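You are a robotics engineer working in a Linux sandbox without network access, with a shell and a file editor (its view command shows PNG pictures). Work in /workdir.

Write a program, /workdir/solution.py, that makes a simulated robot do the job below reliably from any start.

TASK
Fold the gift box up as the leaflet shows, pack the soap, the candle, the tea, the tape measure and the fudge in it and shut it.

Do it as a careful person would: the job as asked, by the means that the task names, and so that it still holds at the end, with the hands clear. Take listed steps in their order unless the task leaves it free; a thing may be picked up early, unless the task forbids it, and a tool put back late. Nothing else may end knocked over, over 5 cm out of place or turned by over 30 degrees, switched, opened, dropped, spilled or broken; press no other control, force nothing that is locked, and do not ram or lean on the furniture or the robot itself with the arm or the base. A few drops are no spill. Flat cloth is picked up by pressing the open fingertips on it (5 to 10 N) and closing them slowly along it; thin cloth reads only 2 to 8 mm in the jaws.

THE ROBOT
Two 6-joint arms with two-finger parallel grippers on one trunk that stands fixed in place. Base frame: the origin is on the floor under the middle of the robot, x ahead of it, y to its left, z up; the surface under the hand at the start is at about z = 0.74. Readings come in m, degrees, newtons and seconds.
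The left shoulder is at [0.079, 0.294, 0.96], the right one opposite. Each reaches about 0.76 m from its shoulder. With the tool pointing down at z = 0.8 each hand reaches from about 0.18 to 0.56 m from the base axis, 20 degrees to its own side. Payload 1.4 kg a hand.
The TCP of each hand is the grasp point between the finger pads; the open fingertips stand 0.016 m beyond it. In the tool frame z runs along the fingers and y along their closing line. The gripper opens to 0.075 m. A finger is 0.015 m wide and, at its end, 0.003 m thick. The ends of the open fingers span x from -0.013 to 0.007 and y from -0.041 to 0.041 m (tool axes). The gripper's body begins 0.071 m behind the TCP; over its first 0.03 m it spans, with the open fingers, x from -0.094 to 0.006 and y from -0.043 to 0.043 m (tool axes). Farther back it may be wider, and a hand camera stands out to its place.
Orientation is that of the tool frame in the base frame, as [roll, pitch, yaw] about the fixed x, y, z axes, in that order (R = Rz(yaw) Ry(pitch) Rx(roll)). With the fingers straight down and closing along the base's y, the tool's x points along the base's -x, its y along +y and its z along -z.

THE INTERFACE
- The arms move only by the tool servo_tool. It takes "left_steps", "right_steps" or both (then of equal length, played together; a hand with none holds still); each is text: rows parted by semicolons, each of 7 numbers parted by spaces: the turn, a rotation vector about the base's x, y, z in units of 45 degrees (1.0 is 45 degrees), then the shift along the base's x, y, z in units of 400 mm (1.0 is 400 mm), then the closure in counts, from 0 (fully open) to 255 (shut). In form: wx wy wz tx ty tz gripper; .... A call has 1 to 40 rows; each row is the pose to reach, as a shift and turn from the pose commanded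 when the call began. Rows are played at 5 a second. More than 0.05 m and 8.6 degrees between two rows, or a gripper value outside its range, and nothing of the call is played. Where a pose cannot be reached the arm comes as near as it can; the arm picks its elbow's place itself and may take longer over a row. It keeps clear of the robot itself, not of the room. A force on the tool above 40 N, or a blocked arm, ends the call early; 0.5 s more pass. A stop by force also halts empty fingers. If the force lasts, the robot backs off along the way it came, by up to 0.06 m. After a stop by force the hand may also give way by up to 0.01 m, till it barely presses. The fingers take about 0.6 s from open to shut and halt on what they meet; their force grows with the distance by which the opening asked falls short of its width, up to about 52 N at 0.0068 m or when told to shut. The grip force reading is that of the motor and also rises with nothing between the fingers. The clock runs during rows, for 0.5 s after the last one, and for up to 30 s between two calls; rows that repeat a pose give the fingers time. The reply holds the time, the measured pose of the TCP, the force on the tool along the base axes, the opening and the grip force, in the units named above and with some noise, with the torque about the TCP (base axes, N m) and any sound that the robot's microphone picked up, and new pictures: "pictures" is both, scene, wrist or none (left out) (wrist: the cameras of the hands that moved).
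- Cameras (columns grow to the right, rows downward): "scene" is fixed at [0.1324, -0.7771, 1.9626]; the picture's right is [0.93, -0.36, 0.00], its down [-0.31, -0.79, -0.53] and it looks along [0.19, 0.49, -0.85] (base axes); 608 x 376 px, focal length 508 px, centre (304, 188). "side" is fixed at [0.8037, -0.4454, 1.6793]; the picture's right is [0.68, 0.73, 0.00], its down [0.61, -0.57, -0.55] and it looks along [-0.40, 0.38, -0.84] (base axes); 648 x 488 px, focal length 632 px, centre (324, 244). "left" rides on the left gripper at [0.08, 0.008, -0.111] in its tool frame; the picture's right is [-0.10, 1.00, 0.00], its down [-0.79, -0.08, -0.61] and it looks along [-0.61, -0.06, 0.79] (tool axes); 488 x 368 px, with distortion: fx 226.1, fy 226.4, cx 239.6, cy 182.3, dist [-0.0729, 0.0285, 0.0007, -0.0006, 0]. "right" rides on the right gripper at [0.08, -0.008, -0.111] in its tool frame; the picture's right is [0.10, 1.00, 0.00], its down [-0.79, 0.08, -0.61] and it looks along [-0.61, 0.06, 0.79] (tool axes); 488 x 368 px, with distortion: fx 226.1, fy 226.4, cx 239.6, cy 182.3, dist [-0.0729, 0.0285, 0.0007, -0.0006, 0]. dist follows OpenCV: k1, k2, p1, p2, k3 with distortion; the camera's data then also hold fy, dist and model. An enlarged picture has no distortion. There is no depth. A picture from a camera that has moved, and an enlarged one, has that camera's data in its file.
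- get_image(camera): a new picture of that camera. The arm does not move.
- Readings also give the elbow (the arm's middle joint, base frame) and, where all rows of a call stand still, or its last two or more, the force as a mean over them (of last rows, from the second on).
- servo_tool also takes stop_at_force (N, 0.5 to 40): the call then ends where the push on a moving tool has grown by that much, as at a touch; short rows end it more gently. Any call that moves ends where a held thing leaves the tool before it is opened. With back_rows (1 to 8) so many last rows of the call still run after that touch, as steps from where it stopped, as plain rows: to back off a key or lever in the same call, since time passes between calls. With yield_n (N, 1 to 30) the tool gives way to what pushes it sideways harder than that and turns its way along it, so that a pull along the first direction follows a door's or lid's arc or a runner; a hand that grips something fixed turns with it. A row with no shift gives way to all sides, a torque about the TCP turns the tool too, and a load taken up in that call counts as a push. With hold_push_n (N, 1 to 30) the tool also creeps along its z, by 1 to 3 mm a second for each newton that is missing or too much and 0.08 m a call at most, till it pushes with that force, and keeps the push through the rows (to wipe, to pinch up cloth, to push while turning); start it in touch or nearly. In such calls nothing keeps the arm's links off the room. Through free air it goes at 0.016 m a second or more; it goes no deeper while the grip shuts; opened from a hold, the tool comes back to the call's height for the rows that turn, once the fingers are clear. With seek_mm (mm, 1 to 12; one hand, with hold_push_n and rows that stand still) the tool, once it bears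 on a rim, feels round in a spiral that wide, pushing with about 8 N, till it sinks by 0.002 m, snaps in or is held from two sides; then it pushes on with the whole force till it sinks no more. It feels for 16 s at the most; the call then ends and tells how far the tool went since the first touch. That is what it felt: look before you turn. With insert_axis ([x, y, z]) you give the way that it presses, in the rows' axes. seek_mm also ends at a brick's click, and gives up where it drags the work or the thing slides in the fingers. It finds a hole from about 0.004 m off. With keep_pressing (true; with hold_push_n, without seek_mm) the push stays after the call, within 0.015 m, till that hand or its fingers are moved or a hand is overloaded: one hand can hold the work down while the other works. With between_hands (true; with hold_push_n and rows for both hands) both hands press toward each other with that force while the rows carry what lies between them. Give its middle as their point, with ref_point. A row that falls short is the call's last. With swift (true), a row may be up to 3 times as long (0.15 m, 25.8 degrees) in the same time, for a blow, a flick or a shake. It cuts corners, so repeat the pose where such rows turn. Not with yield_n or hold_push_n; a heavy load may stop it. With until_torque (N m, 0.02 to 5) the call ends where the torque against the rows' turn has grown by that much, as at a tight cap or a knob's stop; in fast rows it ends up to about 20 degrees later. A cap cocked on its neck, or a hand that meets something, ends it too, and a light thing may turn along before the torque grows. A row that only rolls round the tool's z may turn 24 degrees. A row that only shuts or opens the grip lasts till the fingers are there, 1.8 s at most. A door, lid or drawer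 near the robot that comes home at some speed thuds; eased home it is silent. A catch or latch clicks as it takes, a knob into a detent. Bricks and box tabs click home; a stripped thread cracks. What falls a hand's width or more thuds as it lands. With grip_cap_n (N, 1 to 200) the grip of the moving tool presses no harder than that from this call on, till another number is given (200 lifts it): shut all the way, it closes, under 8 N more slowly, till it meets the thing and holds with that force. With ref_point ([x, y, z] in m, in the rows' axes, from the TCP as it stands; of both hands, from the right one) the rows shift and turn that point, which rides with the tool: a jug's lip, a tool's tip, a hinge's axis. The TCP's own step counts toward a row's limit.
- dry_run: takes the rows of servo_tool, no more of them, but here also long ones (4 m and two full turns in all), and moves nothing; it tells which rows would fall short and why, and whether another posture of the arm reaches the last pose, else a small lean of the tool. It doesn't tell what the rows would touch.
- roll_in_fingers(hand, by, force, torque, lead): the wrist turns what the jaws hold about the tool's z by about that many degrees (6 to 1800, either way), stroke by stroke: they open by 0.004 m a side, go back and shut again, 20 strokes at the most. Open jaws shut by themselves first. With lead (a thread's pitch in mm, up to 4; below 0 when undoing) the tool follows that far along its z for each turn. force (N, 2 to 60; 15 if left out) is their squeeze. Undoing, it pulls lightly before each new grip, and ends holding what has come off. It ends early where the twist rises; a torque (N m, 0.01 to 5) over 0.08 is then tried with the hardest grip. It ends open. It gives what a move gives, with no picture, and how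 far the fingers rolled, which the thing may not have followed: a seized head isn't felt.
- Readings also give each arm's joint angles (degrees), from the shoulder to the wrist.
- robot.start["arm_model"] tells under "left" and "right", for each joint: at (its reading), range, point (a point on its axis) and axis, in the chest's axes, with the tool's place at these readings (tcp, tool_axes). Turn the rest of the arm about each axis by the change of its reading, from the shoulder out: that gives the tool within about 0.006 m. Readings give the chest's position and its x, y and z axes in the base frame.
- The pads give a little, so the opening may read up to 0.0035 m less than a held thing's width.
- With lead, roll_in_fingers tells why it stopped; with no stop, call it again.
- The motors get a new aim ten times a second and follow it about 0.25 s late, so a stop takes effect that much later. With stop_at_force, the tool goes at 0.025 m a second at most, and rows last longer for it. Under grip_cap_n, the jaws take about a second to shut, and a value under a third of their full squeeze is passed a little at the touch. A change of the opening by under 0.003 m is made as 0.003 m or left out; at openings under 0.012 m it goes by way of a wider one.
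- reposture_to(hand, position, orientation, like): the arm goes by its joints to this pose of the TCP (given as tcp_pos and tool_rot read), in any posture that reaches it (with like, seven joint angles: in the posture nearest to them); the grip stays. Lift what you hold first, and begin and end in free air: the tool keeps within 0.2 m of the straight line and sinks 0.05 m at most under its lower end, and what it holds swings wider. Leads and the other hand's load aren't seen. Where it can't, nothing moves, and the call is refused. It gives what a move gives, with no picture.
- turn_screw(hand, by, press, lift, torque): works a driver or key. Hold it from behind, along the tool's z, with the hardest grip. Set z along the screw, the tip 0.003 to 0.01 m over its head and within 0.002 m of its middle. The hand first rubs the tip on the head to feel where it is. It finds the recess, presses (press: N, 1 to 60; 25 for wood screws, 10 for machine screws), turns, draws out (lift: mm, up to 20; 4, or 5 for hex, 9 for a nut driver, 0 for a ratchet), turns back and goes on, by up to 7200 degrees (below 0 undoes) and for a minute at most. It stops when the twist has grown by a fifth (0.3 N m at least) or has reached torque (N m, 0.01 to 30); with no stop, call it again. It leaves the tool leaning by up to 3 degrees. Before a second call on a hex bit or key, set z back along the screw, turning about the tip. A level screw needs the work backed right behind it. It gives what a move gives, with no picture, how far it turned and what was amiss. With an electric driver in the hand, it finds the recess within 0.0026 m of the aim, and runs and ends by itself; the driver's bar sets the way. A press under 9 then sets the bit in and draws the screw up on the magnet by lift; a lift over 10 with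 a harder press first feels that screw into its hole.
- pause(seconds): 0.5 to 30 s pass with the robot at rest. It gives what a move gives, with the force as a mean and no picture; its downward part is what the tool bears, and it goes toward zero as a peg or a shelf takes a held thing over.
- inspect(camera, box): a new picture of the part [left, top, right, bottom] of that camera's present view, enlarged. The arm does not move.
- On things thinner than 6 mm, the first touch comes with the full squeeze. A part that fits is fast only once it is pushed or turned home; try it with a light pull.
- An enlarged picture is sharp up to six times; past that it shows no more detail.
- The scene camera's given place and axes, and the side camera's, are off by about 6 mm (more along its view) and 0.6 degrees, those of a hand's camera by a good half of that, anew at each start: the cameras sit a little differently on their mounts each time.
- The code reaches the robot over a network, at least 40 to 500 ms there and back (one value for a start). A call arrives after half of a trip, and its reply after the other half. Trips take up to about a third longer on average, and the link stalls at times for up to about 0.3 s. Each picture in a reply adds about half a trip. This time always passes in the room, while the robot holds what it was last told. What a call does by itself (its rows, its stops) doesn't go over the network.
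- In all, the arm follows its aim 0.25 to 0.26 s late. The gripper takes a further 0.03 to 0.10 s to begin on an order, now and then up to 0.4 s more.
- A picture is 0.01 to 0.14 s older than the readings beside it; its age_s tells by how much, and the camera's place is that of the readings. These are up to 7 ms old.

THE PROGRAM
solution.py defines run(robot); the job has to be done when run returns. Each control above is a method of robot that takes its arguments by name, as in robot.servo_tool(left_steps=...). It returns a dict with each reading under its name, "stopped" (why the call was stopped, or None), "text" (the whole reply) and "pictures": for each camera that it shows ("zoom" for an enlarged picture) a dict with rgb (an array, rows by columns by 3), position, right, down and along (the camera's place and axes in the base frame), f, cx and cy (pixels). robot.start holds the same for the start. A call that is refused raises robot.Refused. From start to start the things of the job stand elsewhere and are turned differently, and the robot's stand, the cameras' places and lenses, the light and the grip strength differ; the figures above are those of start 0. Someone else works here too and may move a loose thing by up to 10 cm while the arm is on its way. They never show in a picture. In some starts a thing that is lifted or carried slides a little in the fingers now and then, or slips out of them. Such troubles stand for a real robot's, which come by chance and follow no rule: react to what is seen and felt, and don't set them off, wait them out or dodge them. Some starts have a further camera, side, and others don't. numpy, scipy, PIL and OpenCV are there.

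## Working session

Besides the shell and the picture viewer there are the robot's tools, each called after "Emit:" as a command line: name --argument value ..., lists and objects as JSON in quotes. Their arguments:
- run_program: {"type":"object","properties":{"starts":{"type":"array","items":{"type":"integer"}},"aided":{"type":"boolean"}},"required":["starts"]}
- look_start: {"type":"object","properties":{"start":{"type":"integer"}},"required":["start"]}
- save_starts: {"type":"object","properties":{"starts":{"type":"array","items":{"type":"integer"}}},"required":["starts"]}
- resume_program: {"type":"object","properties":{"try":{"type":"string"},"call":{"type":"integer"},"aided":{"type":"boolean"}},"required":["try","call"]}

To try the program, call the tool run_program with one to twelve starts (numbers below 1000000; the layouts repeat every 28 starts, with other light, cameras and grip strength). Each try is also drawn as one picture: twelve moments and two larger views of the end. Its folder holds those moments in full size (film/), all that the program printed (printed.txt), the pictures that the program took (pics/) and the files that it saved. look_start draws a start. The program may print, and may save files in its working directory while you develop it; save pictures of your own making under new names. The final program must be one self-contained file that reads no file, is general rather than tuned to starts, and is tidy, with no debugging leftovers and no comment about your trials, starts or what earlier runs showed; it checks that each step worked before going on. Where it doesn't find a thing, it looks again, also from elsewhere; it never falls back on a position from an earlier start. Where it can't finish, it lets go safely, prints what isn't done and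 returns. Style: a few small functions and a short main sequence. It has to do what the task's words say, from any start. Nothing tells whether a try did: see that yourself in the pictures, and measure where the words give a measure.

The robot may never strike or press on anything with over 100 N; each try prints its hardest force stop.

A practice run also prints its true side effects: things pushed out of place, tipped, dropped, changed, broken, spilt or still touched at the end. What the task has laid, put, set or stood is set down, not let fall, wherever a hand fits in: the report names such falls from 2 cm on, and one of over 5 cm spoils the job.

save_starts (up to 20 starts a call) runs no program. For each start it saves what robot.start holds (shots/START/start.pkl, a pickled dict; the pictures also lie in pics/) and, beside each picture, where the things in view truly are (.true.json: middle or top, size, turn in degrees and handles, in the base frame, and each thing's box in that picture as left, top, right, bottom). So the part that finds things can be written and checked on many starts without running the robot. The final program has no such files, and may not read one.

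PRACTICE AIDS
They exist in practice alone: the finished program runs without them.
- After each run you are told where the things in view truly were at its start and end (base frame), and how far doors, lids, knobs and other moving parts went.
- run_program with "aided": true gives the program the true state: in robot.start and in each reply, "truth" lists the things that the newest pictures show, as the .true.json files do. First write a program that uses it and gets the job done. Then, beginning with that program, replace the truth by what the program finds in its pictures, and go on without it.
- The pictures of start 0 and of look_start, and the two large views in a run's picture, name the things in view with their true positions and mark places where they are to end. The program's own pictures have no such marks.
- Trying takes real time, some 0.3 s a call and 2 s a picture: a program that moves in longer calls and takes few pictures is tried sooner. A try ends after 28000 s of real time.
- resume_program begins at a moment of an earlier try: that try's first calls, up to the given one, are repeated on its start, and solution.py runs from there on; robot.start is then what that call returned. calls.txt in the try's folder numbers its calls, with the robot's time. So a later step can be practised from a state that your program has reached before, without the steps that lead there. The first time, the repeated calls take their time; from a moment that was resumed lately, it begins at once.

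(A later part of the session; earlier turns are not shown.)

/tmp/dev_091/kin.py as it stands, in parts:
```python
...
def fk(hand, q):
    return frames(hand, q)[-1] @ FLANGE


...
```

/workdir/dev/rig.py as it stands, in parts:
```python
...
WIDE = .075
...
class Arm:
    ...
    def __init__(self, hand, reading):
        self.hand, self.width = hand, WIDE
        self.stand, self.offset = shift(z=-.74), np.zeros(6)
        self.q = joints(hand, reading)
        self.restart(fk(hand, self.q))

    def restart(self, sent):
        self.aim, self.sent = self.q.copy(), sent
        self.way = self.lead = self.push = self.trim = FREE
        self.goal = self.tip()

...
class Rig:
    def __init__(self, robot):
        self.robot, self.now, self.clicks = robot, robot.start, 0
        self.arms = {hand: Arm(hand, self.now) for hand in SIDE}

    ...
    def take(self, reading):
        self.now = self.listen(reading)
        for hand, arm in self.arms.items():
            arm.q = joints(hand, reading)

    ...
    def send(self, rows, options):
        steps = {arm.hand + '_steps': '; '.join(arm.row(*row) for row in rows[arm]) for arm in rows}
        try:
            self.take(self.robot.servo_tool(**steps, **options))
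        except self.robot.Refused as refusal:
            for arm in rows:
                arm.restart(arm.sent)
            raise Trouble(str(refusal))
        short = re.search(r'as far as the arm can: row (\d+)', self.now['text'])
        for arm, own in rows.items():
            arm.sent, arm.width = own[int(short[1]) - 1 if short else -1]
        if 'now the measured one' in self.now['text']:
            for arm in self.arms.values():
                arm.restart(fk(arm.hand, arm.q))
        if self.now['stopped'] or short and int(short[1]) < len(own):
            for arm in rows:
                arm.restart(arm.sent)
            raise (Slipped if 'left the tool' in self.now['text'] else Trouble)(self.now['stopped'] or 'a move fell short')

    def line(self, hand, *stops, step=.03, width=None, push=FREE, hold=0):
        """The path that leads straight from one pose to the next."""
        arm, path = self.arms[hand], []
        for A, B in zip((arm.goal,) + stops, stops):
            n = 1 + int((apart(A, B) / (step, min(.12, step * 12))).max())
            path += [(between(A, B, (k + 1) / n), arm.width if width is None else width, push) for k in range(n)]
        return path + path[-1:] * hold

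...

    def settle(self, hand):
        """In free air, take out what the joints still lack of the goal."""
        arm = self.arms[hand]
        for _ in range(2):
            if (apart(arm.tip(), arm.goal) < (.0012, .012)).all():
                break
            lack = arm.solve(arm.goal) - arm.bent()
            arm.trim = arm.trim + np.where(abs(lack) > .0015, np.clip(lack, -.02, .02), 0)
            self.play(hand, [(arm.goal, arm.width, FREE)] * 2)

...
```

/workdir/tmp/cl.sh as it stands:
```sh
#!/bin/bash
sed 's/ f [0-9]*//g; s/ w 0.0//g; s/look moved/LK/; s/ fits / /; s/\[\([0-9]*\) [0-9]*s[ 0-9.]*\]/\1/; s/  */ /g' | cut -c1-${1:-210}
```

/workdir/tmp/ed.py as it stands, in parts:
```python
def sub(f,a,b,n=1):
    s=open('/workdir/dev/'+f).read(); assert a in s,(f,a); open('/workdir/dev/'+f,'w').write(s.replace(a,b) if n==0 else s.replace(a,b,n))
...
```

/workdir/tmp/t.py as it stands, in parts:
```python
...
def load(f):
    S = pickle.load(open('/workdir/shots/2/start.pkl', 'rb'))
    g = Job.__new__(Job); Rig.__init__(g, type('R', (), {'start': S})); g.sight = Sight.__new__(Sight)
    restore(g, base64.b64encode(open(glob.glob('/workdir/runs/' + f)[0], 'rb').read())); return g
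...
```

```bash
cd /workdir && cat dev/pack.py dev/things.py
```

```text
# ---------------------------------------------------------------- moving the things

LOW_HOLD = .008


def grips(name, slants, skews=(0,), shifts=(0,)):
    """Fingertip poses in a thing's frame, across its narrow side, and how much each is worth less."""
    turn, slant, skew, back = (a.ravel() for a in np.meshgrid(np.arange(0, 360, THINGS[name].alike), slants, skews, shifts))
    G = spin('z', turn) @ shift(-back, 0, LOW_HOLD + abs(slant) * 1e-4) @ spin('z', skew) @ spin('y', -slant) @ DOWN
    return G, abs(slant) * .1 + abs(skew) * .2 + back * 200


def free_of_others(job, name, T, width):
    """Whether the fingers, open so wide, miss the other things."""
    P = apply(T, [(x, y * (width / 2 + .004), 0) for x in (-.015, .006) for y in (1, -1)])
    free = np.ones(T.shape[:-2], bool)
    for other, place in job.things.items():
        if other != name:
            free &= (abs(apply(inv(place), P)[..., :2]) > np.array([THINGS[other].length, THINGS[other].width]) / 2 + .002).any(-1).all(-1)
    return free


def opening_for(job, name):
    """How wide to open the jaws round a thing: in the box there is little room."""
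    return THINGS[name].width + .013 if floor_under(job, job.things[name]) else WIDE


def picking(job, name, hand, G):
    T, width, card = job.things[name] @ G, opening_for(job, name), apply(job.box, rim(job.angles, .01))
    free = free_of_others(job, name, T, width - .005) & [clear_of_box(P, width, card) > .001 for P in T]
    return np.min([ease(job, hand, P, WIDE) for P in (T, T @ shift(z=-.08), shift(z=.06) @ T)], 0) - 10 * ~free


def plan_carry(job, name, places, worth, G, cost):
    """The best score, hand, grip and place to take a thing to."""
    found = []
    for hand in SIDE:
        pick = picking(job, name, hand, G)
        for k in np.flatnonzero(pick > 1):
            put = np.minimum(ease(job, hand, places @ G[k], .06), ease(job, hand, shift(z=.06) @ places @ G[k], .06))
            score = np.where(put > 3, np.minimum(np.minimum(put, pick[k]), 12) - cost[k] + worth, -99)
            found.append((score.max(), hand, G[k], places[score.argmax()]))
    return max(found, key=lambda f: f[0], default=(-99, None, None, None))


def reach_for(job, name, hand, G):
    """Bring the open hand over a thing and look. True if it lies about where the grip was planned for."""
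    before = job.things[name]
    rest(job, OTHER[hand])
    travel(job, hand, before @ G @ shift(z=-.08), WIDE)
    return look_for(job, name, hand) and (apart(before, job.things[name]) < (.012, .17)).all()


def carry(job, name, hand, G, place, height):
    """Take a thing to a place, with the fingertips so high on the way. True if it was set down there."""
    thing, arm, done = THINGS[name], job.arms[hand], False
    if not reach_for(job, name, hand, G):
        return False
    T = shift(z=floor_under(job, job.things[name])) @ job.things[name] @ G
    try:
        job.move(hand, T @ shift(z=-.045), T, step=.012, width=opening_for(job, name), hold=1)
        job.grip(hand, 0, 7, grip_cap_n=thing.squeeze)
        note(job, 'picked ' + name)
        if abs(job.opening(hand) - thing.width) < .01:
            x, _, z = (inv(T) @ arm.tip())[:3, 3]
            job.move(hand, shift(z=height) @ T, step=.015)
            T = place @ G @ shift(x, 0, z)
            travel(job, hand, shift(z=height) @ T, height=height)
            job.move(hand, shift(z=.026) @ T, step=.012)
            job.settle(hand); note(job, 'above')
            job.move(hand, T, step=.006, hold=1); note(job, 'down')
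            job.things[name], done = planar(*place[:2, 3], heading(place)), True
    except Trouble as trouble:
        log('trying again:', str(trouble)[:60])
        if not arm.width and not isinstance(trouble, Slipped):
            with contextlib.suppress(Trouble):
                job.move(hand, shift(z=T[2, 3] - arm.goal[2, 3]) @ arm.goal, step=.006)
    job.grip(hand, min(WIDE, max(job.opening(hand), thing.width - .002) + .008), 4, grip_cap_n=200)
    out = arm.goal @ shift(z=-.025)
    job.move(hand, out, shift(z=max(0, .09 - out[2, 3])) @ out, step=.012)
    look_for(job, name, hand)
    return done


def way_to_draw(job, name, hand):
    """The shift that brings a thing nearer to a shoulder without meeting anything."""
    centre = job.things[name][:3, 3]
    pulls = apply(spin('z', bearing(hand, centre) + np.arange(-45, 46, 15)), (-.08, 0, 0))
    others = np.vstack([apply(job.box, rim(job.angles))] + [apply(T, THINGS[other].outline()) for other, T in job.things.items() if other != name])
    gaps = norm((centre + pulls)[:, None] - others).min(-1) - THINGS[name].radius
    return pulls[np.argmax(gaps.clip(max=.01) - .5 * norm(centre + pulls - SHOULDER[hand]))]


def pad_on_top(job, name, hand, pull):
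    """A pose of the outstretched, rolled hand in which the upper finger's pad lies on a thing and the lower finger hangs beside it."""
    thing, place = THINGS[name], job.things[name]
    half = np.array([thing.length, thing.width]) / 2

    def beside(P):
        P = abs(apply(inv(place), P.reshape(-1, 3))[:, :2]).reshape(*P.shape[:-1], 2) - half + thing.corners.max()
        return norm(P.clip(0)) + P.max(-1).clip(max=0) - thing.corners.max()
    x, y, lean, roll = (a.ravel() for a in np.meshgrid(*np.linspace(-half, half, 15).T, np.arange(44, 63, 3), (-55, -45, -35, 35, 45, 55)))
    pad = apply(place, vec(x, y, HEIGHT))
    T = pose(pad) @ spin('z', bearing(hand, place[:3, 3])) @ spin('y', -lean) @ spin('z', roll) @ DOWN
    half_gap = shift(y=-.012 * np.sign(T[:, 2, 1]))
    lower = apply(T @ half_gap @ half_gap, [(0, 0, 0), (-.008, 0, -.01), (-.015, 0, -.02)])
    fits = (beside(pad) < -.007) & (beside(pad + .014 * pull / norm(pull)) < 0) & ((beside(lower) > .006) & (lower[..., 2] > .005)).all(-1)
    T, pad, lean = (T @ half_gap)[fits], pad[fits], lean[fits]
    bare = copy.copy(job)
    bare.things = {other: P for other, P in job.things.items() if other != name}
    score = np.min([ease(bare, hand, pose(d) @ T) for d in (np.zeros(3), pull, (0, 0, .04))], 0)
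    if not (score > 0).any():
        raise Trouble('the %s is out of reach' % name)
    k = np.argmax(score.clip(max=4) - 99 * (score < 0) - .05 * lean - 1000 * norm(np.cross(pad - place[:3, 3], pull)) + RANDOM.uniform(0, job.mishaps, len(T)))
    log('draw', name, 'score %.1f' % score[k], I_(pull * 1000), I_(apply(inv(place), pad[k]) * 1000), lean[k], roll[fits][k])
    return T[k]


def draw_nearer(job, name):
    """Pull a thing that no grip reaches toward the robot."""
    centre = job.things[name][:3, 3]
    hand = min(SIDE, key=lambda hand: norm(SHOULDER[hand] - centre))
    pull = way_to_draw(job, name, hand)
    T, push = pad_on_top(job, name, hand, pull), down((4, 7, 10)[job.mishaps % 3])
    if reach_for(job, name, hand, inv(job.things[name]) @ shift(z=.02) @ T):
        T = pose(job.things[name][:3, 3] - centre) @ T
        job.move(hand, shift(z=.03) @ T, shift(z=.01) @ T, step=.012, width=.024, hold=1)
        job.settle(hand)
        job.press(hand, T, push); note(job, 'on top')
        job.move(hand, pose(pull) @ T, step=.006, push=push + np.r_[25 * pull, 0, 0, 0]); note(job, 'drawn')
        job.things[name] = pose(pull) @ job.things[name]
        job.move(hand, shift(z=.04) @ job.arms[hand].goal, shift(z=.04) @ job.arms[hand].goal @ shift(z=-.04), step=.012)
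        job.grip(hand, WIDE, 1)
        look_for(job, name, hand)
        job.mishaps = (job.mishaps + 1) * int(norm(job.things[name][:3, 3] - centre) < .015)


def parking(job, name):
    """Places at the table's ends, and what each is worth."""
    x, y, turn = (a.ravel() for a in np.meshgrid(job.edge + np.arange(.06, .34, .015), [.44, .47, .5, .53, .56], np.arange(-60, 300, 30)))
    y = y * np.sign(job.things[name][1, 3])
    P = planar(x, y, turn)
    free = (off_leaflet(job, P[:, :3, 3]) > .1) & (y > job.ends[0] + .06) & (y < job.ends[1] - .06) & (np.hypot(x - .06, abs(y) - .3) < .53)
    free &= norm(P[:, None, :3, 3] - apply(job.box, rim(job.angles))).min(-1) > .06
    for other, place in job.things.items():
        if other != name:
            free &= norm(P[:, :2, 3] - place[:2, 3]) > .092
    way = np.degrees(np.arctan2(abs(y) - .3, x - .06)) * np.sign(y)
    return P[free], (60 * (abs(y) - .53) - 30 * (x - job.edge) - .05 * abs(wrap(turn - way, 180)))[free]


def clear_table(job):
    """Put the things at the table's ends, where they are in easy reach and out of the blank's way."""
    left = [name for name in THINGS if abs(job.things[name][1, 3]) < .485
            or max(picking(job, name, hand, grips(name, (0, 8, 16))[0]).max() for hand in SIDE) < 8]
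    for _ in range(16):
        if not left:
            return look_at_box(job, job.front)
        left.sort(key=lambda name: -abs(job.things[name][1, 3]))
        for name in left:
            score, hand, G, place = plan_carry(job, name, *parking(job, name), *grips(name, (-10, 0, 10, 20, 30, 40, 48), (-25, 0, 25), (0, .012)))
            if score > -50:
                log('park', name, hand, '%.1f' % score, I_(place[:2, 3] * 1000))
                if carry(job, name, hand, G, place, .045):
                    left.remove(name)
                break
        else:
            draw_nearer(job, left[0])
    raise Trouble('the things cannot be cleared away')


def in_box(job, name, slack=0.):
    """Whether a thing lies in the box, clear of where the lid's wings and flap go."""
    P = apply(inv(job.box) @ job.things[name], THINGS[name].outline())
    return (abs(P[:, :2] - (0, .005)) < (.079 + slack, .084 + slack)).all()


def placings(job, name):
    """The ways to put a thing in its slot, held so that it can also be picked up."""
    x, y, turn, lean = THINGS[name].slot
    slot = shift(x, y, CARD) @ spin('z', turn) @ shift(z=.001 * (lean != 0) + LOW_HOLD) @ spin('x', lean) @ shift(z=-LOW_HOLD)
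    ways = []
    for hand, slant in itertools.product(SIDE, (-8, 0, 8, 16, 24)):
        G, cost = grips(name, [slant])
        pick = picking(job, name, hand, G)
        for flip in (0, 180) * int(pick.max() > 3):
            T = slot @ spin('z', flip) @ G[0]
            ways.append(Way(hand, np.array([T, shift(z=.07) @ T]), .06, cost[0] + max(0, 10 - pick.max()), grip=G[pick.argmax()]))
    return ways


def pack(job, name):
    for tries in range(6):
        way, = arrange(job, lambda: [placings(job, name)], lambda: [placings(job, other) for other in job.things if not in_box(job, other)])
        carry(job, name, way.hand, way.grip, way.poses(job.box)[0] @ inv(way.grip), .072)
        look_at_box(job, way.hand)
        T = inv(job.box) @ job.things[name]; log('placed', name, I_(T[:2, 3] * 1000), '%.0f' % heading(T), 'slot', THINGS[name].slot, in_box(job, name))
        if in_box(job, name, .003 * tries):
            return
    raise Trouble('the %s is not in the box' % name)


def pack_all(job):
    for name in list(job.things):
        pack(job, name)
        del job.things[name]


# ---------------------------------------------------------------- the things to pack

HEIGHT = .02


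class Thing:
    """Size, corner radii, turn of symmetry, the top's colour against the wood's, grip force, and the place in the box with the hand's lean there."""

    def __init__(self, length, width, corners, alike, colour, squeeze, slot, border=0., bright=0.):
        self.length, self.width, self.corners, self.alike = length, width, np.broadcast_to(corners, 4), alike
        self.colour, self.squeeze, self.slot, self.border, self.bright = colour, squeeze, slot, border, bright
        self.radius = norm(self.outline()).max()

    def outline(self, grown=0., z=0.):
        """Evenly spaced points round the thing, so far outside it."""
        arcs = [shift(x * (self.length / 2 - r), y * (self.width / 2 - r)) @ spin('z', 90 * k + np.arange(0, 91, 30)) @ shift(r)
                for k, ((x, y), r) in enumerate(zip(((1, 1), (-1, 1), (-1, -1), (1, -1)), self.corners))]
        P = np.concatenate(arcs + arcs[:1])[:17, :2, 3]
        run = np.r_[0, np.cumsum(norm(np.diff(P, axis=0)))]
        return vec(*(np.interp(np.linspace(0, run[-1], 32, endpoint=False), run, c) * (1 + 2 * grown / size) for c, size in zip(P.T, (self.length, self.width))), z)


THINGS = {'tape measure': Thing(.05, .048, (.02, .01, .004, .012), 90, (.04, -.85, .1, .5), 14, (.048, .003, 0, 0)),
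          'candle': Thing(.054, .054, .027, 15, (-.15, .26, .09, .075), 14, (.007, .051, 90, 0), border=.004, bright=.95),
          'fudge': Thing(.072, .036, .001, 180, (.7, .22, .45, .25), 6, (.036, -.051, 0, -7)),
          'tea': Thing(.066, .048, .001, 180, (-.15, .14, .085, .07), 10, (-.04, -.045, 0, -7), bright=.85),
          'soap': Thing(.07, .045, .001, 180, (-.04, .55, .13, .18), 12, (-.049, .02, 90, 7), bright=.6)}
```

```bash
cd /workdir && cat dev/lid.py; cat dev/dbg.py
```

```text
# ---------------------------------------------------------------- shutting the lid

HANDOVER = 150
SPRUNG = {'BW': 47, 'LID': 45}

# The lid's swing, the outer fingertip's place before the flap's crease, its push on the flap, the other's on the lid, and the hand's lean.
TUCK = [(150, -.008, 8, 1.5, 20), (150, -.008, 10, 1.5, 20), (160, -.008, 10, 1.5, 20), (167, -.008, 9, 2, 20), (170, -.002, 0, 5, 20),
        (176, .004, 0, 6, 0), (181, .005, 0, 8, -6), (181, .005, 0, 12, -6)]


def swung(job, angle, lead=0):
    """The panels' frames with the lid swung up so far from the table, 180 being shut, and the back wall so far ahead."""
    back = min(88, lead + np.interp(angle, (0, 40, 95, 130, 150, 180), (0, 30, 66, 80, 86, 88)))
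    return folded({**job.angles, 'BW': back, 'LID': angle - back})


def swing(job):
    return job.angles['BW'] + job.angles['LID']


def wall_holds(job, grip=True):
    """The hand grips the front wall from above, or stands before it as a stop, leaning out of the lid's way."""
    ways, place = [], shift(0, WALL, .027) if grip else shift(y=-.101) @ spin('x', 25)
    for yaw, slant in itertools.product((0, 180), (-24, -12, 0, 12, 24)):
        T = place @ spin('y', slant) @ spin('z', yaw) @ DOWN
        ways.append(Way(job.front, np.array([T, shift(z=.055) @ T]), .04 * grip, abs(slant) * .1, [place[:3, 3] * (1, 1, 0)], [8]))
    return ways


def flap_hold(job, B, angle, grip):
    """The flap between the fingers. A pull along the lid keeps it straight, so that it is the back wall that bends."""
    frames = swung(job, angle)
    T = B @ frames['LF'] @ shift(y=.017) @ spin('x', 90) @ spin('z', grip[0]) @ spin('y', grip[1])
    return T, 0, np.r_[np.interp(angle, (3, 12, 35, 60), (0, 5, 5, 2)) * (B @ frames['LID'])[:3, 1], 0, 0, 0]


def flap_lifts(job):
    ways = []
    for *grip, top in itertools.product((0, 180), (-30, -15, 0, 15, 30), (63, 54, 45)):
        T = np.array([flap_hold(job, np.eye(4), angle, grip)[0] for angle in (0, top / 2, top)])
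        ways.append(Way(OTHER[job.front], np.r_[T, T[:2] @ shift(z=-.05)], .04, abs(grip[1]) * .1 + (63 - top) * .3, grip=grip, top=top))
    return ways


def from_behind(tip, lean, yaw, slant):
    return pose(tip) @ spin('x', -lean) @ spin('y', slant) @ spin('z', yaw) @ DOWN


def behind_lid(job, B, angle, grip, low):
    """The shut fingers on the lid's outside: low down if it stands, else from its far end they slide toward the crease as it comes over."""
    L = swung(job, angle, -8 * (angle < 90) * low)['LID']
    along, lean = .045 if low else np.interp(angle, (0, 100, HANDOVER), (.148, .148, .08)), np.interp(angle - 30 * low, (30, 90), (42, 30))
    tip = apply(L, (0, along, -CARD / 2 - .003 * np.cos(np.radians(angle / 2))))
    return B @ from_behind(tip, lean, *grip), 0, np.r_[min(3, .2 / along) * np.clip(angle / HANDOVER, 0, 1) * (B @ L)[:3, 2], 0, 0, 0]


def behind_box(B, grip, gap, force=0., height=.038):
    return B @ from_behind((0, .098 + gap, height), 30, *grip), 0, np.r_[-force * B[:3, 1], 0, 0, 0]


def lid_sweeps(job):
    ways, low = [], swing(job) > 75
    angles = np.arange(max(6, swing(job) - 33), HANDOVER - 12 * low + 1, 3)
    for grip in itertools.product((0, 180), (-30, -15, 0, 15, 30)):
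        T = np.array([behind_lid(job, np.eye(4), angle, grip, low)[0] for angle in np.linspace(*angles[[0, -1]], 5)] + [behind_box(np.eye(4), grip, 0)[0]])
        ways.append(Way(OTHER[job.front], np.r_[T, T[:2] @ shift(z=-.06)], 0, abs(grip[1]) * .05, grip=grip, angles=angles, low=low))
    return ways


def astride_edge(job, B, grip, angle, out, tuck=0., press=1.5, lean=20):
    """The open hand across the lid's front edge: one fingertip on the lid, the other before the flap, so far out from its crease."""
    L = B @ swung(job, angle)['LID'] @ shift(0, WIDTH['LID'] + out - .07, -CARD / 2)
    T = L @ spin('x', lean) @ shift(y=WIDE / 2) @ spin('y', grip[1]) @ spin('z', grip[0])
    return T, WIDE, wrench(T, (apply(L @ spin('x', lean), (0, WIDE, 0)), -tuck * L[:3, 1]), (L[:3, 3], press * L[:3, 2]))


def flap_tucks(job):
    ways = []
    for grip in itertools.product((0, 180), (-30, -15, 0, 15, 30)):
        T = np.array([astride_edge(job, np.eye(4), grip, *key)[0] for key in (TUCK[-1], TUCK[3], TUCK[0], (HANDOVER, .036))])
        ways.append(Way(job.front, np.r_[T, shift(z=.05) @ T[-1:]], WIDE, abs(grip[1]) * .1, forces=[12], grip=grip))
    return ways


def hold_wall(job, way):
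    T, above = way.poses(job.box)
    travel(job, way.hand, above, way.width)
    job.move(way.hand, T, step=.012)
    job.grip(way.hand, 0, 5, grip_cap_n=40)
    job.play(way.hand, [(T, 0, down(force)) for force in (2, 4, 6, 8, 8)])
    note(job, 'holds wall')


def leave_wall(job, way):
    arm = job.arms[way.hand]
    job.play(way.hand, [(arm.goal, 0, FREE)] * 2 + [(arm.goal, .75 * way.width, FREE)] * 3, grip_cap_n=200)
    job.move(way.hand, shift(z=.035) @ arm.goal, pose(job.box[:3, :3] @ (0, -.1, .06)) @ arm.goal, step=.015)


def raise_lid(job, hold, way):
    """Lift the lid by its flap, so that it stays high enough for a fingertip to get under it."""
    rows = [flap_hold(job, job.box, angle, way.grip) for angle in np.arange(swing(job), way.top + 1, 3)]
    rest(job, way.hand)
    hold_wall(job, hold)
    travel(job, way.hand, rows[0][0] @ shift(z=-.055), .04)
    job.move(way.hand, rows[0][0], step=.012)
    job.grip(way.hand, 0, 5, grip_cap_n=30)
    job.angles.update(BW=17, LID=0)
    job.play(way.hand, rows + rows[-1:] * 3); note(job, 'lifted')
    job.play(way.hand, [(T, 0, FREE) for T, *_ in rows[:int(.3 * len(rows)):-2]])
    back_off(job, way.hand, .05, .055)
    leave_wall(job, hold)


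def sweep_lid(job, way, hold):
    """Push the lid up and over, while the other hand holds the box for as long as the lid leaves it room."""
    hand, rows = way.hand, [behind_lid(job, job.box, angle, way.grip, way.low) for angle in way.angles]
    behind, held = pose(.06 * job.box[:3, 1]) @ rows[0][0], len(rows) if way.low else (way.angles < 118).sum()
    hold_wall(job, hold)
    travel(job, hand, shift(z=.08) @ behind, 0, height=.07)
    job.move(hand, behind, rows[0][0], step=.02)
    job.play(hand, rows[:held]); note(job, 'swept')
    job.angles.update(SPRUNG)
    leave_wall(job, hold)
    rest(job, hold.hand)
    job.play(hand, rows[held - 1:]); note(job, 'swept')


def tuck_flap(job, way, sweep):
    """One hand takes the lid over, folds the flap in and lowers it behind the front wall, while the other backs the box."""
    hand, B, flap = way.hand, job.box, np.radians(job.angles['LF'])
    edge = functools.partial(astride_edge, job, B, way.grip)
    meets, clear = .025 / np.tan(flap) + .002, .04 * np.cos(flap) + .016
    travel(job, hand, shift(z=.05) @ edge(HANDOVER, clear)[0], WIDE, height=.12)
    job.play(hand, job.line(hand, edge(HANDOVER, clear)[0], step=.01) + [edge(HANDOVER, clear)] * 2)
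    note(job, 'taken over')
    goal = job.arms[sweep.hand].goal
    job.move(sweep.hand, pose(B[:3, :3] @ (0, .01, .02)) @ goal, behind_box(B, sweep.grip, .02, 0, .085)[0], behind_box(B, sweep.grip, .015)[0], step=.02)
    keys = [(HANDOVER, clear, 0, 1.5, 20), (HANDOVER, meets, 0, 1.5, 20)] + TUCK
    for k, (a, b) in enumerate(zip(keys, keys[1:])):
        steps = np.linspace(a, b, 7)[1:]
        job.play_together({hand: [edge(*key) for key in steps], sweep.hand: [behind_box(B, sweep.grip, 0, key[2]) for key in steps]})
        note(job, 'key %d' % k)
    shut = edge(180, .005, 0, 0, -6)[0]
    job.play(hand, [edge(180, .005, 0, press, -6) for press in (8, 4, 0)] + job.line(hand, shift(z=.05) @ shut, step=.008, hold=2)); note(job, 'up')
    job.move(sweep.hand, behind_box(B, sweep.grip, .02)[0], behind_box(B, sweep.grip, .03, 0, .09)[0], step=.015)


def find_lid(job):
    """With the arms out of the way, see whether the lid has stayed shut or how far it has sprung back."""
    for hand in SIDE:
        rest(job, hand)
    states = [{**job.angles, 'BW': back, 'LID': lid} for back, lid in ((17, 0), (45, 0), (45, 22), (47, 45), (20, 45), (70, 60), (88, 90))]
    view = picture(job, 'scene', apply(job.box, np.vstack([rim(angles) for angles in states])))
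    job.angles = job.sight.likeliest(view, job.box, states)
    look_at_box(job, job.front, {name: job.angles[name] for name in SPRUNG}, .015)


def shut_lid(job):
    for tries in range(7):
        if swing(job) > 170:
            return
        if swing(job) < 9:
            fold_up(job, *[name for name in ('LLW', 'RLW') if job.angles[name] < 83])
            hold, lift, *_ = arrange(job, lambda: [wall_holds(job), flap_lifts(job), lid_sweeps(job), flap_tucks(job)])
            log('lift', lift.grip, lift.top)
            with attempt(job, lift.hand, SPRUNG):
                raise_lid(job, hold, lift)
            continue
        sweep, tuck, hold = arrange(job, lambda: [lid_sweeps(job), flap_tucks(job), wall_holds(job, swing(job) <= 75)])
        log('sweep', sweep.grip, sweep.low, 'tuck', tuck.grip, 'BW %.0f LID %.0f' % (job.angles['BW'], job.angles['LID'])); checkpoint(job, str(_N[0]), 0); log('BEFORE SWEEP', _N[0])
        try:
            sweep_lid(job, sweep, hold)
            tuck_flap(job, tuck, sweep)
        except Trouble as trouble:
            log('trying again:', str(trouble)[:60])
            lift_hands(job)
        find_lid(job)
        fixed_view(job, at=(0, 0, .04), w=100); log(true_angles(job.now))
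    if swing(job) < 170:
        raise Trouble('the lid does not stay shut')


import pickle, base64, time
np.set_printoptions(precision=4, suppress=True, linewidth=170)
_LOG = open('out.txt', 'w')
_N = [0]
def log(*a):
    print(*a, file=_LOG, flush=True)
def box_pose(truth):
    b = {t['name']: t for t in truth}
    if 'gift box' not in b: return None
    c, yaw = np.array(b['gift box']['centre']), b['gift box']['yaw']
    if 'gift box lid' in b and 'centre' in b['gift box lid']:
        d = np.array(b['gift box lid']['centre']) - c
        y2 = np.degrees(np.arctan2(d[1], d[0])) - 90
        if norm(d[:2]) > .2 and abs(wrap(y2 - yaw)) < .8: yaw = y2
    return planar(*c[:2], yaw)
def short(n):
    return ''.join(w[0] for w in n.split()).upper() if n not in ('lid',) else 'LID'
def true_angles(r):
    return {short(t['name'][9:]): round(t['now'], 1) for t in r.get('truth', []) if 'now' in t}
def cal8(g):
    x = np.array([0.01322, 0.00102, -0.00486, 0.0014, -0.02191, 0.00088, -0.01167, 0.00363, 0.00643, 0.0281, 0.00969, -0.00982, -0.00143, -0.00138, -0.01006, -0.0001, 0.00406, 0.00419, -0.01617, 0.00846, 0.00167, 0.05641, 0.02362, 0.02681, -0.0016, -0.00121, 0.00245, -0.00284, 0.00526, 0.0042])
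    for h, k in (('left', 6), ('right', 18)):
        a = g.arms[h]
        a.stand = pose((0, 0, .22)) @ twist(x[:6]) @ pose((0, 0, -.96)); a.offset = x[k:k + 6]; a.goal = a.tip()
I_ = lambda v: ','.join('%.0f' % x for x in v)
_A = {}
def changed(g):
    new = {k: v for k, v in true_angles(g.now).items() if abs(v - _A.get(k, 0)) > .7}
    _A.update(new)
    return ' '.join('%s=%.1f' % kv for kv in sorted(new.items()))
def note(g, tag=''):
    B = g.box
    log('[%d %.0fs]' % (_N[0], g.now['time_s']), tag, changed(g),
        *['| %s %s d %s F %s w %.1f f %.0f' % (h[0], I_((inv(B) @ a.tip())[:3, 3] * 1000), I_(B[:3, :3].T @ (a.tip() - a.goal)[:3, 3] * 1000), I_(B[:3, :3].T @ g.now[h + '_wrist_force']),
          g.now[h + '_grip_width'] * 1000, g.now[h + '_grasp_force']) for h, a in g.arms.items() if a.goal[2, 3] < .1])
_SH = []
def closeup(g, h, w=60, c=(240, 160)):
    z = g.robot.inspect(camera=h, box=[c[0] - w, c[1] - w * 3 // 4, c[0] + w, c[1] + w * 3 // 4])
    add_shot(z['pictures']['zoom']['rgb'][::-1, ::-1])
def fixed_view(g, cam='side', at=(0, 0, .02), w=70):
    if not hasattr(g, '_fv'):
        try: g._fv = cam, g.robot.get_image(camera=cam)['pictures'][cam]
        except g.robot.Refused: g._fv = 'scene', g.robot.get_image(camera='scene')['pictures']['scene']
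    cam, p = g._fv
    X = np.array([p['right'], p['down'], p['along']]) @ (apply(g.box, at) + (0, 0, .74) - p['position'])
    c = (p['cx'] + p['f'] * X[0] / X[2], p['cy'] + p['f'] * X[1] / X[2])
    z = g.robot.inspect(camera=cam, box=[int(v) for v in (c[0] - w, c[1] - w * 3 // 4, c[0] + w, c[1] + w * 3 // 4)])
    add_shot(z['pictures']['zoom']['rgb']); g.now = dict(g.now, truth=z.get('truth', []) + g.robot.get_image(camera='scene').get('truth', [])); return z
def add_shot(im, n=4):
    im = cv2.resize(np.ascontiguousarray(im), (400, 300), interpolation=cv2.INTER_AREA)
    im = (255 * (im / 255.) ** .7).astype(np.uint8).copy()
    cv2.putText(im, str(len(_SH)), (4, 16), 0, .6, (255, 255, 0), 2)
    _SH.append(im); S = _SH + [0 * im] * (-len(_SH) % n)
    cv2.imwrite('sheet.png', np.vstack([np.hstack(S[i:i + n]) for i in range(0, len(S), n)])[..., ::-1])
class Counted:
    def __init__(self, robot):
        self.robot, self.start, self.Refused = robot, robot.start, robot.Refused
    def __getattr__(self, name):
        def call(**k):
            _N[0] += 1
            r = self.last = getattr(self.robot, name)(**k)
            for l in r.get('text', '').split('\n'):
                if not l.startswith(('time_s', 'left_', 'right_', 'chest', 'left joints', 'right joints', 'truth', 'stops so far')) and l.strip() and name in ('servo_tool', 'pause'): log('  NOTE', _N[0], l.replace('the force on the tool passed its limit', 'LIMIT').replace('(the readings are from after the stop); the commanded pose is now the measured one', '')[:160], *[r[h + '_wrist_force'] for h in SIDE if r['stopped']])
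            return r
        return call
def checkpoint(g, name, say=1):
    d = {k: v for k, v in g.__dict__.items() if k not in ('robot', 'now', 'arms', 'pics', 'sight', 'scene')}
    d['_sight'] = g.sight.__dict__; d['_scene'] = {k: getattr(g.scene, k) for k in ('camera', 'q', 'given', 'lens', 'dist', 'size')} if hasattr(g, 'scene') else None
    pickle.dump((_N[0], d, {h: a.__dict__ for h, a in g.arms.items()}), open('cp_%s.pkl' % name, 'wb'))
    if say: log('CHECKPOINT', name, _N[0])
def restore(g, blob):
    _N[0], d, arms = pickle.loads(base64.b64decode(blob))
    g.sight.__dict__.update(d.pop('_sight')); g.scene = View.__new__(View); g.scene.__dict__.update(d.pop('_scene')); g.__dict__.update({'mishaps': 0, 'aside': {h: s * np.radians(60) for h, s in SIDE.items()}, **d})
    g.angles = {k: float(v) for k, v in g.angles.items()}
    for h, a in arms.items(): g.arms[h].__dict__.update(a if 'way' in a else dict(a, way=np.sign(a['lead']), lead=np.sign(a['lead'])))
def stages(robot, steps):
    r = Counted(robot)
    if RESUME and 'left_joint angles' not in r.start: r.start = r.pause(seconds=.5); extra = 1
    else: extra = 0
    if not RESUME: g = Job(r)
    else:
        g = Job.__new__(Job); Rig.__init__(g, r); g.sight = Sight.__new__(Sight)
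        done, blob = RESUME[min(RESUME, key=lambda t: abs(t + .7 * extra - r.start['time_s']))]
        restore(g, blob); _N[0] += extra; steps = steps[[n for n, _ in steps].index(done) + 1:]
    try:
        for name, step in steps:
            persist(g, step); checkpoint(g, name)
    except Trouble as e:
        log('TROUBLE', e)
    except Exception:
        import traceback; log(traceback.format_exc())
_V = []
def keep_view(job, view, shot):
    r = job.robot.last; _V.append(r.get('truth', []))
    d = dict(n=_N[0], camera=view.camera, shot={k: v for k, v in shot.items() if k != 'rgb'}, png=cv2.imencode('.png', shot['rgb'])[1], gains=job.gains[view.camera], q=view.q, truth=r.get('truth'),
             x=job.sight.x.copy(), P=job.sight.P.copy(), angles=dict(job.angles), box=getattr(job, 'box', None), mounts=job.sight.mounts,
             read={h: joints(h, job.now) for h in SIDE}, rawq={h: a.q for h, a in job.arms.items()}, way={h: a.way for h, a in job.arms.items()}, time=job.now['time_s'], tag=_TAG[0], things=dict(job.things), D=getattr(job, 'D', None))
    with open('views.pkl', 'ab') as f: pickle.dump(d, f)
_TAG = [None]
FALLBACK = False
_look_at_box, _look_for, _survey = look_at_box, look_for, survey
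def survey(job):
    _survey(job)
    t = box_pose(_V[-1])
    if t is not None: job.D = job.box @ inv(t)
    log('time', job.now['time_s'], 'edge %.3f' % job.edge, I_(np.array(job.ends) * 1000), 'box', I_(job.box[:2, 3] * 1000), '%.0f' % heading(job.box))
def look_at_box(job, hand, turned=(), slid=.008):
    _TAG[0] = (hand, list(turned), slid); before = job.box; t0 = time.process_time()
    _look_at_box(job, hand, turned, slid); _TAG[0] = None
    truth = _V[-2] + _V[-1]; t = box_pose(truth); M = inv(before) @ job.box
    s = '[%d %.0fs %.1f] look moved %s fits %d/%d%s' % (_N[0], job.now['time_s'], time.process_time() - t0, I_(np.r_[M[:2, 3] * 1000, heading(M)]), *job.sight.counts.sum(1), '' if job.seen else ' UNSURE')
    A = true_angles({'truth': truth})
    if t is None or not hasattr(job, 'D'):
        s += ' ' + ' '.join('%s=%.0f' % (n, job.angles[n]) for n in NAMES if n in turned or abs(job.angles[n] - _A.get(n, 0)) > 3); _A.update(job.angles)
    else:
        E = inv(job.D @ t) @ job.box; s += ' err %s,%.1f' % (I_(E[:2, 3] * 1000), heading(E))
        if norm(E[:2, 3]) > .007 or abs(heading(E)) > 2.5:
            s += ' BOXWRONG'
            if FALLBACK: job.box = job.D @ t
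        if 'IW' in A and 'WT' in A: A['IW'] = A['WT'] = (A['IW'] + A['WT']) / 2
        for n, a in A.items():
            e = job.angles[n] - a; bad = abs(e) > (3 if n in ('IW', 'WT') else 6)
            if n != 'WT' and (n in turned or abs(e) > 3 or abs(a - _A.get(n, 0)) > 2): s += ' %s=%.1f(%+.1f)%s' % (n, a, e, '!' * int(bad)); _A[n] = a
            if bad and FALLBACK: job.angles[n] = float(a)
    log(s); checkpoint(job, str(_N[0]), 0)
def look_for(job, name, hand):
    _TAG[0] = name; before = job.things[name]
    seen = _look_for(job, name, hand); _TAG[0] = None
    t = [t for t in _V[-1] if t['name'] == name]; M = inv(before) @ job.things[name]
    s = '[%d %.0fs] %s moved %s' % (_N[0], job.now['time_s'], name, I_(np.r_[M[:2, 3] * 1000, heading(M)]))
    if t and hasattr(job, 'D'):
        E = inv(job.D @ planar(*t[0]['centre'][:2], t[0]['yaw'])) @ job.things[name]; s += ' err %s z %.0f' % (I_(np.r_[E[:2, 3] * 1000, wrap(heading(E), THINGS[name].alike)]), t[0]['centre'][2] * 1000)
    log(s)
    return seen
ALL = [('survey', survey), ('clear', clear_table), ('sides', lambda j: fold_up(j, 'LS', 'RS')), ('ears', fold_ears), ('front', lock_front), ('wings', lambda j: fold_up(j, 'LF', 'LLW', 'RLW')), ('pack', pack_all), ('shut', shut_lid)]
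```

```bash
cd /workdir && cat tmp/ed.py && python3 - <<'EOF'
import sys; sys.path.insert(0,'tmp')
from ed import sub, cut
# 1. re-sync after stops
sub('dev/rig.py', "self.hand, self.width = hand, WIDE\n", "self.hand, self.width, self.adrift = hand, WIDE, False\n")
sub('dev/rig.py', "self.robot, self.now, self.clicks = robot, robot.start, 0", "self.robot, self.now, self.clicks, self.stops = robot, robot.start, 0, 0")
sub('dev/rig.py', """        if 'now the measured one' in self.now['text']:
            for arm in self.arms.values():
                arm.restart(fk(arm.hand, arm.q))
        if self.now['stopped'] or""", """        self.mind_stop()
        if self.now['stopped'] or""")
sub('dev/rig.py', """    def line(self, hand""", '''    def mind_stop(self):
        """After a stop the robot counts its rows from where the arms were then, which the readings tell only roughly."""
        self.stops += 'passed its limit' in self.now['text']
        if 'now the measured one' in self.now['text']:
            for arm in self.arms.values():
                arm.restart(fk(arm.hand, arm.q))
                arm.adrift = True

    def anchor(self, hand):
        """In free air, give an arm that is adrift a known pose to count from."""
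        arm = self.arms[hand]
        if arm.adrift:
            with contextlib.suppress(self.robot.Refused):
                self.take(self.robot.reposture_to(hand=hand, position=arm.sent[:3, 3].tolist(), like=list(self.now[hand + '_joint angles']),
                                                  orientation=Rotation.from_matrix(arm.sent[:3, :3]).as_euler('xyz', degrees=True).tolist()))
                arm.adrift = False
                self.mind_stop()

    def line(self, hand''')
sub('dev/rig.py', "def settle(self, hand):", "def settle(self, hand, within=.0012):")
sub('dev/rig.py', "< (.0012, .012)).all()", "< (within, 10 * within)).all()")
EOF
head -20 dev/kin.py; sed -n '/def expect/,/def likeliest/p' dev/sight.py; grep -n "passed its limit\|LIMIT" runs/092_start67/out.txt | head -3; tmp/lg.sh 092_start61 survey 220 60 | tmp/cl.sh 220
```

```text
def sub(f,a,b,n=1):
    s=open('/workdir/dev/'+f).read(); assert a in s,(f,a); open('/workdir/dev/'+f,'w').write(s.replace(a,b) if n==0 else s.replace(a,b,n))
def cut(f,a,b,new):
    s=open('/workdir/dev/'+f).read(); i=s.index(a); j=s.index(b,i) if b else len(s); open('/workdir/dev/'+f,'w').write(s[:i]+new+s[j:])
import contextlib
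import copy
import functools
import itertools
import re

import cv2
import numpy as np
from scipy.ndimage import generate_binary_structure, map_coordinates, minimum_filter
from scipy.spatial.transform import Rotation

# ---------------------------------------------------------------- poses (all of these take arrays of them)


def rot(axis, angle):
    c, s = np.cos(angle), np.sin(angle)
    k, i, j = {'x': (0, 1, 2), 'y': (1, 2, 0), 'z': (2, 0, 1)}[axis]
    R = np.zeros(np.shape(angle) + (3, 3))
    R[..., k, k], R[..., i, i], R[..., j, j], R[..., j, i], R[..., i, j] = 1, c, c, s, -s
    return R
    def expect(self, box, angles, slid):
        """Start from this guess at the box. What is known of the robot stays as it is."""
        self.x[BOX] = *box[:2, 3], heading(box)
        self.x[ANGLES] = [(angles['WT'] + angles['IW']) / 2 if name == 'IW' else angles[name] for name in NAMES]
        self.P, self.expected = np.diag(SPREAD ** 2) * 1e-4, self.x.copy()
        self.loosen(BOX, (slid, slid, 250 * slid))
        flat = [name in ('base', 'WT') or abs(angles[name]) < .5 and name[-1] != 'E' for name in NAMES]
        self.loosen(ANGLES, np.where(flat, 0, [2 if name in RANGE else 4 for name in NAMES]))

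    def likeliest(self, view, box, states):
100:  NOTE 213 stopped in row 6 (left hand): LIMIT at 40 N  [-0.8, 1.6, 5.1] [0.5, 0.6, -1.0]
109:  NOTE 231 stopped in row 3 (left hand): LIMIT at 40 N  [0.7, 0.1, 4.9] [-0.8, -0.1, 0.0]
113:  NOTE 240 stopped in row 3 (left hand): LIMIT at 40 N  [0.6, -0.1, 4.6] [-0.6, -0.4, 0.2]
CHECKPOINT survey 38
 ;park fudge right 11.5 360,-560 ; sees 0.97 ;40 fudge moved -3,0,-0 err 1,-4,-1 z 750 ;42 picked fudge | r 52,-351,4 d -2,2,-4 F -0,1,2 w 35.8 ;47 above | r -21,-484,30 d 1,0,0 F 0,1,0 w 35.8 ;48 down | r -24,-484,4 d -
114 LK -1,0,0 317/0 err -1,0,0.0
 ;draw tea score 7.8 -76,25,0 -24,-3,20 53 -45 ; sees 0.96 ;117 tea moved 1,-16,-1 err 1,1,-0 z 750 ;draw tea score 4.1 -76,25,0 -24,7,20 53 -45 ; sees 0.94 ;120 tea moved 0,0,-0 err 1,1,-0 z 750 ; NOTE 124 stopped in ro
128 LK -0,0,0 319/0 err -1,0,0.0
 ;draw tea score 4.4 -76,25,0 -24,7,20 53 -45 ; sees 0.96 ;131 tea moved 0,-1,1 err 1,0,0 z 750 ; NOTE 135 stopped in row 11 (left hand): the arm was blocked (hand on something outside); the commanded pose is now the mea
TROUBLE stopped in row 11 (left hand): the arm was blocked (hand on something outside); the commanded pose is now the measured one
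Traceback (most recent call last):
  File "<stdin>", line 4, in <module>
  File "/workdir/tmp/ed.py", line 2, in sub
    s=open('/workdir/dev/'+f).read(); assert a in s,(f,a); open('/workdir/dev/'+f,'w').write(s.replace(a,b) if n==0 else s.replace(a,b,n))
      ~~~~^^^^^^^^^^^^^^^^^^^
FileNotFoundError: [Errno 2] No such file or directory: '/workdir/dev/dev/rig.py'
```

```bash
cd /workdir && python3 - <<'EOF'
import sys; sys.path.insert(0,'tmp')
from ed import sub, cut
# 1. re-sync after stops
sub('rig.py', "self.hand, self.width = hand, WIDE\n", "self.hand, self.width, self.adrift = hand, WIDE, False\n")
sub('rig.py', "self.robot, self.now, self.clicks = robot, robot.start, 0", "self.robot, self.now, self.clicks, self.stops = robot, robot.start, 0, 0")
sub('rig.py', """        if 'now the measured one' in self.now['text']:
            for arm in self.arms.values():
                arm.restart(fk(arm.hand, arm.q))
        if self.now['stopped'] or""", """        self.mind_stop()
        if self.now['stopped'] or""")
sub('rig.py', """    def line(self, hand""", '''    def mind_stop(self):
        """After a stop the robot counts its rows from where the arms were then, which the readings tell only roughly."""
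        self.stops += 'passed its limit' in self.now['text']
        if 'now the measured one' in self.now['text']:
            for arm in self.arms.values():
                arm.restart(fk(arm.hand, arm.q))
                arm.adrift = True

    def anchor(self, hand):
        """In free air, give an arm that is adrift a known pose to count from."""
        arm = self.arms[hand]
        if arm.adrift:
            with contextlib.suppress(self.robot.Refused):
                self.take(self.robot.reposture_to(hand=hand, position=arm.sent[:3, 3].tolist(), like=list(self.now[hand + '_joint angles']),
                                                  orientation=Rotation.from_matrix(arm.sent[:3, :3]).as_euler('xyz', degrees=True).tolist()))
                arm.adrift = False
                self.mind_stop()

    def line(self, hand''')
sub('rig.py', "def settle(self, hand):", "def settle(self, hand, within=.0012):")
sub('rig.py', "< (.0012, .012)).all()", "< (within, 10 * within)).all()")
EOF
sed -n '/def follow/,/^$/p' dev/sight.py; sed -n '/CHECKPOINT survey/,$p' runs/092_start61/out.txt | tail -32 | cut -c1-230; sed -n 118,126p runs/092_start61/calls.txt | cut -c1-200; ls runs/092_start61 runs/092_start61/film | head -60
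```

```text
    def follow(self, views, turned):
        """Fit the box by the panels that were left alone, find the turned ones, given with their former angles, and fit it all together."""
        P = self.P.copy()
        for view in views:
            self.absorb(view, [part for name in turned for part in family(name)])
        P[BOX, BOX] = np.diag([.003, .003, 1]) ** 2
        for _ in range(3):
            for name in [*turned, *turned][:2 * len(turned) - 1]:
                self.scan(views, name, turned[name])
            self.P = P.copy()
            fits, belied = self.counts = sum(self.absorb(view) for view in views)
            turned = {name: angle for name, angle, good, bad in zip(NAMES, self.x[ANGLES], fits, belied) if bad > 4 + good / 3 and name not in ('base', 'WT')}
            if not turned:
                break
        return fits.sum(), belied.sum()

[87 182s] above  | l -264,606,25 d -5,-6,-6 F -1,-1,0 w 44.6 f 16
[88 184s] down  | l -262,610,6 d -2,-2,1 F -0,-1,4 w 44.6 f 16
  sees 0.99
[91 188s] soap moved -2,1,0 err -5,0,0 z 750
draw tea score 7.3 -76,25,0 24,10,20 53 35
  sees 0.78
[94 191s] tea moved 2,11,2 err -0,-10,1 z 750
[98 199s] on top  | l 112,448,18 d 6,1,4 F -2,-2,4 w 24.5 f 1
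[99 202s] drawn  | l 27,449,13 d 1,0,-1 F 4,1,2 w 24.2 f 0
  sees 0.78
[103 206s] tea moved -22,-87,-2 err 1,1,-1 z 750
draw tea score 4.2 -76,25,0 24,10,20 50 45
  sees 0.80
[106 208s] tea moved -1,8,-0 err 3,-7,-1 z 750
  NOTE 110 stopped in row 11 (left hand): the arm was blocked (hand on something outside); the commanded pose is now the measured one [-1.4, 0.9, 1.6] [0.9, -0.4, 0.1]
AGAIN stopped in row 11 (left hand): the arm was blocked (hand on something outside); the commanded pose is now the measured one
[114 225s 0.7] look moved -1,0,0 fits 317/0 err -1,0,0.0
draw tea score 7.8 -76,25,0 -24,-3,20 53 -45
  sees 0.96
[117 232s] tea moved 1,-16,-1 err 1,1,-0 z 750
draw tea score 4.1 -76,25,0 -24,7,20 53 -45
  sees 0.94
[120 234s] tea moved 0,0,-0 err 1,1,-0 z 750
  NOTE 124 stopped in row 11 (left hand): the arm was blocked (hand on something outside); the commanded pose is now the measured one [1.4, -0.6, 0.7] [0.0, -0.3, 0.1]
AGAIN stopped in row 11 (left hand): the arm was blocked (hand on something outside); the commanded pose is now the measured one
[128 251s 0.7] look moved -0,0,0 fits 319/0 err -1,0,0.0
draw tea score 4.4 -76,25,0 -24,7,20 53 -45
  sees 0.96
[131 258s] tea moved 0,-1,1 err 1,0,0 z 750
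  NOTE 135 stopped in row 11 (left hand): the arm was blocked (hand on something outside); the commanded pose is now the measured one [2.8, -1.6, 0.3] [-0.7, -0.6, 0.5]
AGAIN stopped in row 11 (left hand): the arm was blocked (hand on something outside); the commanded pose is now the measured one
TROUBLE stopped in row 11 (left hand): the arm was blocked (hand on something outside); the commanded pose is now the measured one
118 234.0 s servo_tool
119 234.0 s get_image
120 234.2 s inspect
121 236.9 s servo_tool
122 237.8 s servo_tool
123 239.1 s servo_tool
124 242.4 s servo_tool
125 245.2 s servo_tool
126 250.8 s servo_tool
runs/092_start61:
calls.txt
cp_114.pkl
cp_128.pkl
cp_survey.pkl
film
film.png
out.txt
pics
printed.txt
solution.py
views.pkl

runs/092_start61/film:
00_0s.png
01_21s.png
02_38s.png
03_60s.png
04_79s.png
05_97s.png
06_111s.png
07_139s.png
08_167s.png
09_202s.png
10_237s.png
11_267s.png
```

```bash
cd /workdir && cut -c1-260 runs/092_start61/printed.txt | head -30; python3 - <<'EOF'
import pickle, numpy as np
np.set_printoptions(precision=3, suppress=True)
for cp in ('survey','114'):
    n,d,a=pickle.load(open('runs/092_start61/cp_%s.pkl'%cp,'rb'))
    print(cp, d['edge'], d['ends'], {k:(v[:2,3], round(np.degrees(np.arctan2(v[1,0],v[0,0])))) for k,v in d['things'].items()}, d['box'][:2,3], d['leaflet'][:2,3])
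EOF
cat tmp/t1.py
```

```text
survey 0.30000000000000016 [np.float64(-0.7399999999999999), np.float64(0.6319999999999998)] {'tape measure': (array([ 0.442, -0.365]), 174), 'candle': (array([0.557, 0.355]), 17), 'fudge': (array([ 0.468, -0.452]), 108), 'tea': (array([0.774, 0.258]), 84), 'soap': (array([0.388, 0.14 ]), 56)} [ 0.52  -0.101] [ 0.786 -0.055]
114 0.30000000000000016 [np.float64(-0.7399999999999999), np.float64(0.6319999999999998)] {'tape measure': (array([ 0.447, -0.559]), -33), 'candle': (array([0.357, 0.557]), 30), 'fudge': (array([ 0.358, -0.558]), 150), 'tea': (array([0.765, 0.258]), 84), 'soap': (array([0.448, 0.559]), 30)} [ 0.519 -0.101] [ 0.786 -0.055]
exec(open('/workdir/tmp/vl.py').read())
def job_at(run, cp):
    g=Job.__new__(Job); g.arms={h:Arm.__new__(Arm) for h in SIDE}; g.sight=Sight.__new__(Sight)
    restore(g,base64.b64encode(open('/workdir/runs/%s/cp_%s.pkl'%(run,cp),'rb').read())); return g
if __name__=='__main__':
  for run,cp in (('088_start7',615),('088_start6',630)):
    g=job_at(run,cp); print({k:round(v,1) for k,v in g.angles.items()})
    W=strokes(g,'RLW'); print(len(W))
    for w in W[::2][:6]:
        s=w.stroke; print(np.round(s.inner,3), s.steps[0], s.steps[-1], max(s.steps,key=lambda t:t[::-1]), round(w.cost,1), np.round(w.poses(np.eye(4))[:,:3,3],3).tolist())
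    print(len(wall_grips(g)), find_spot(g,[W])[1], find_spot(g,[])[1])
```

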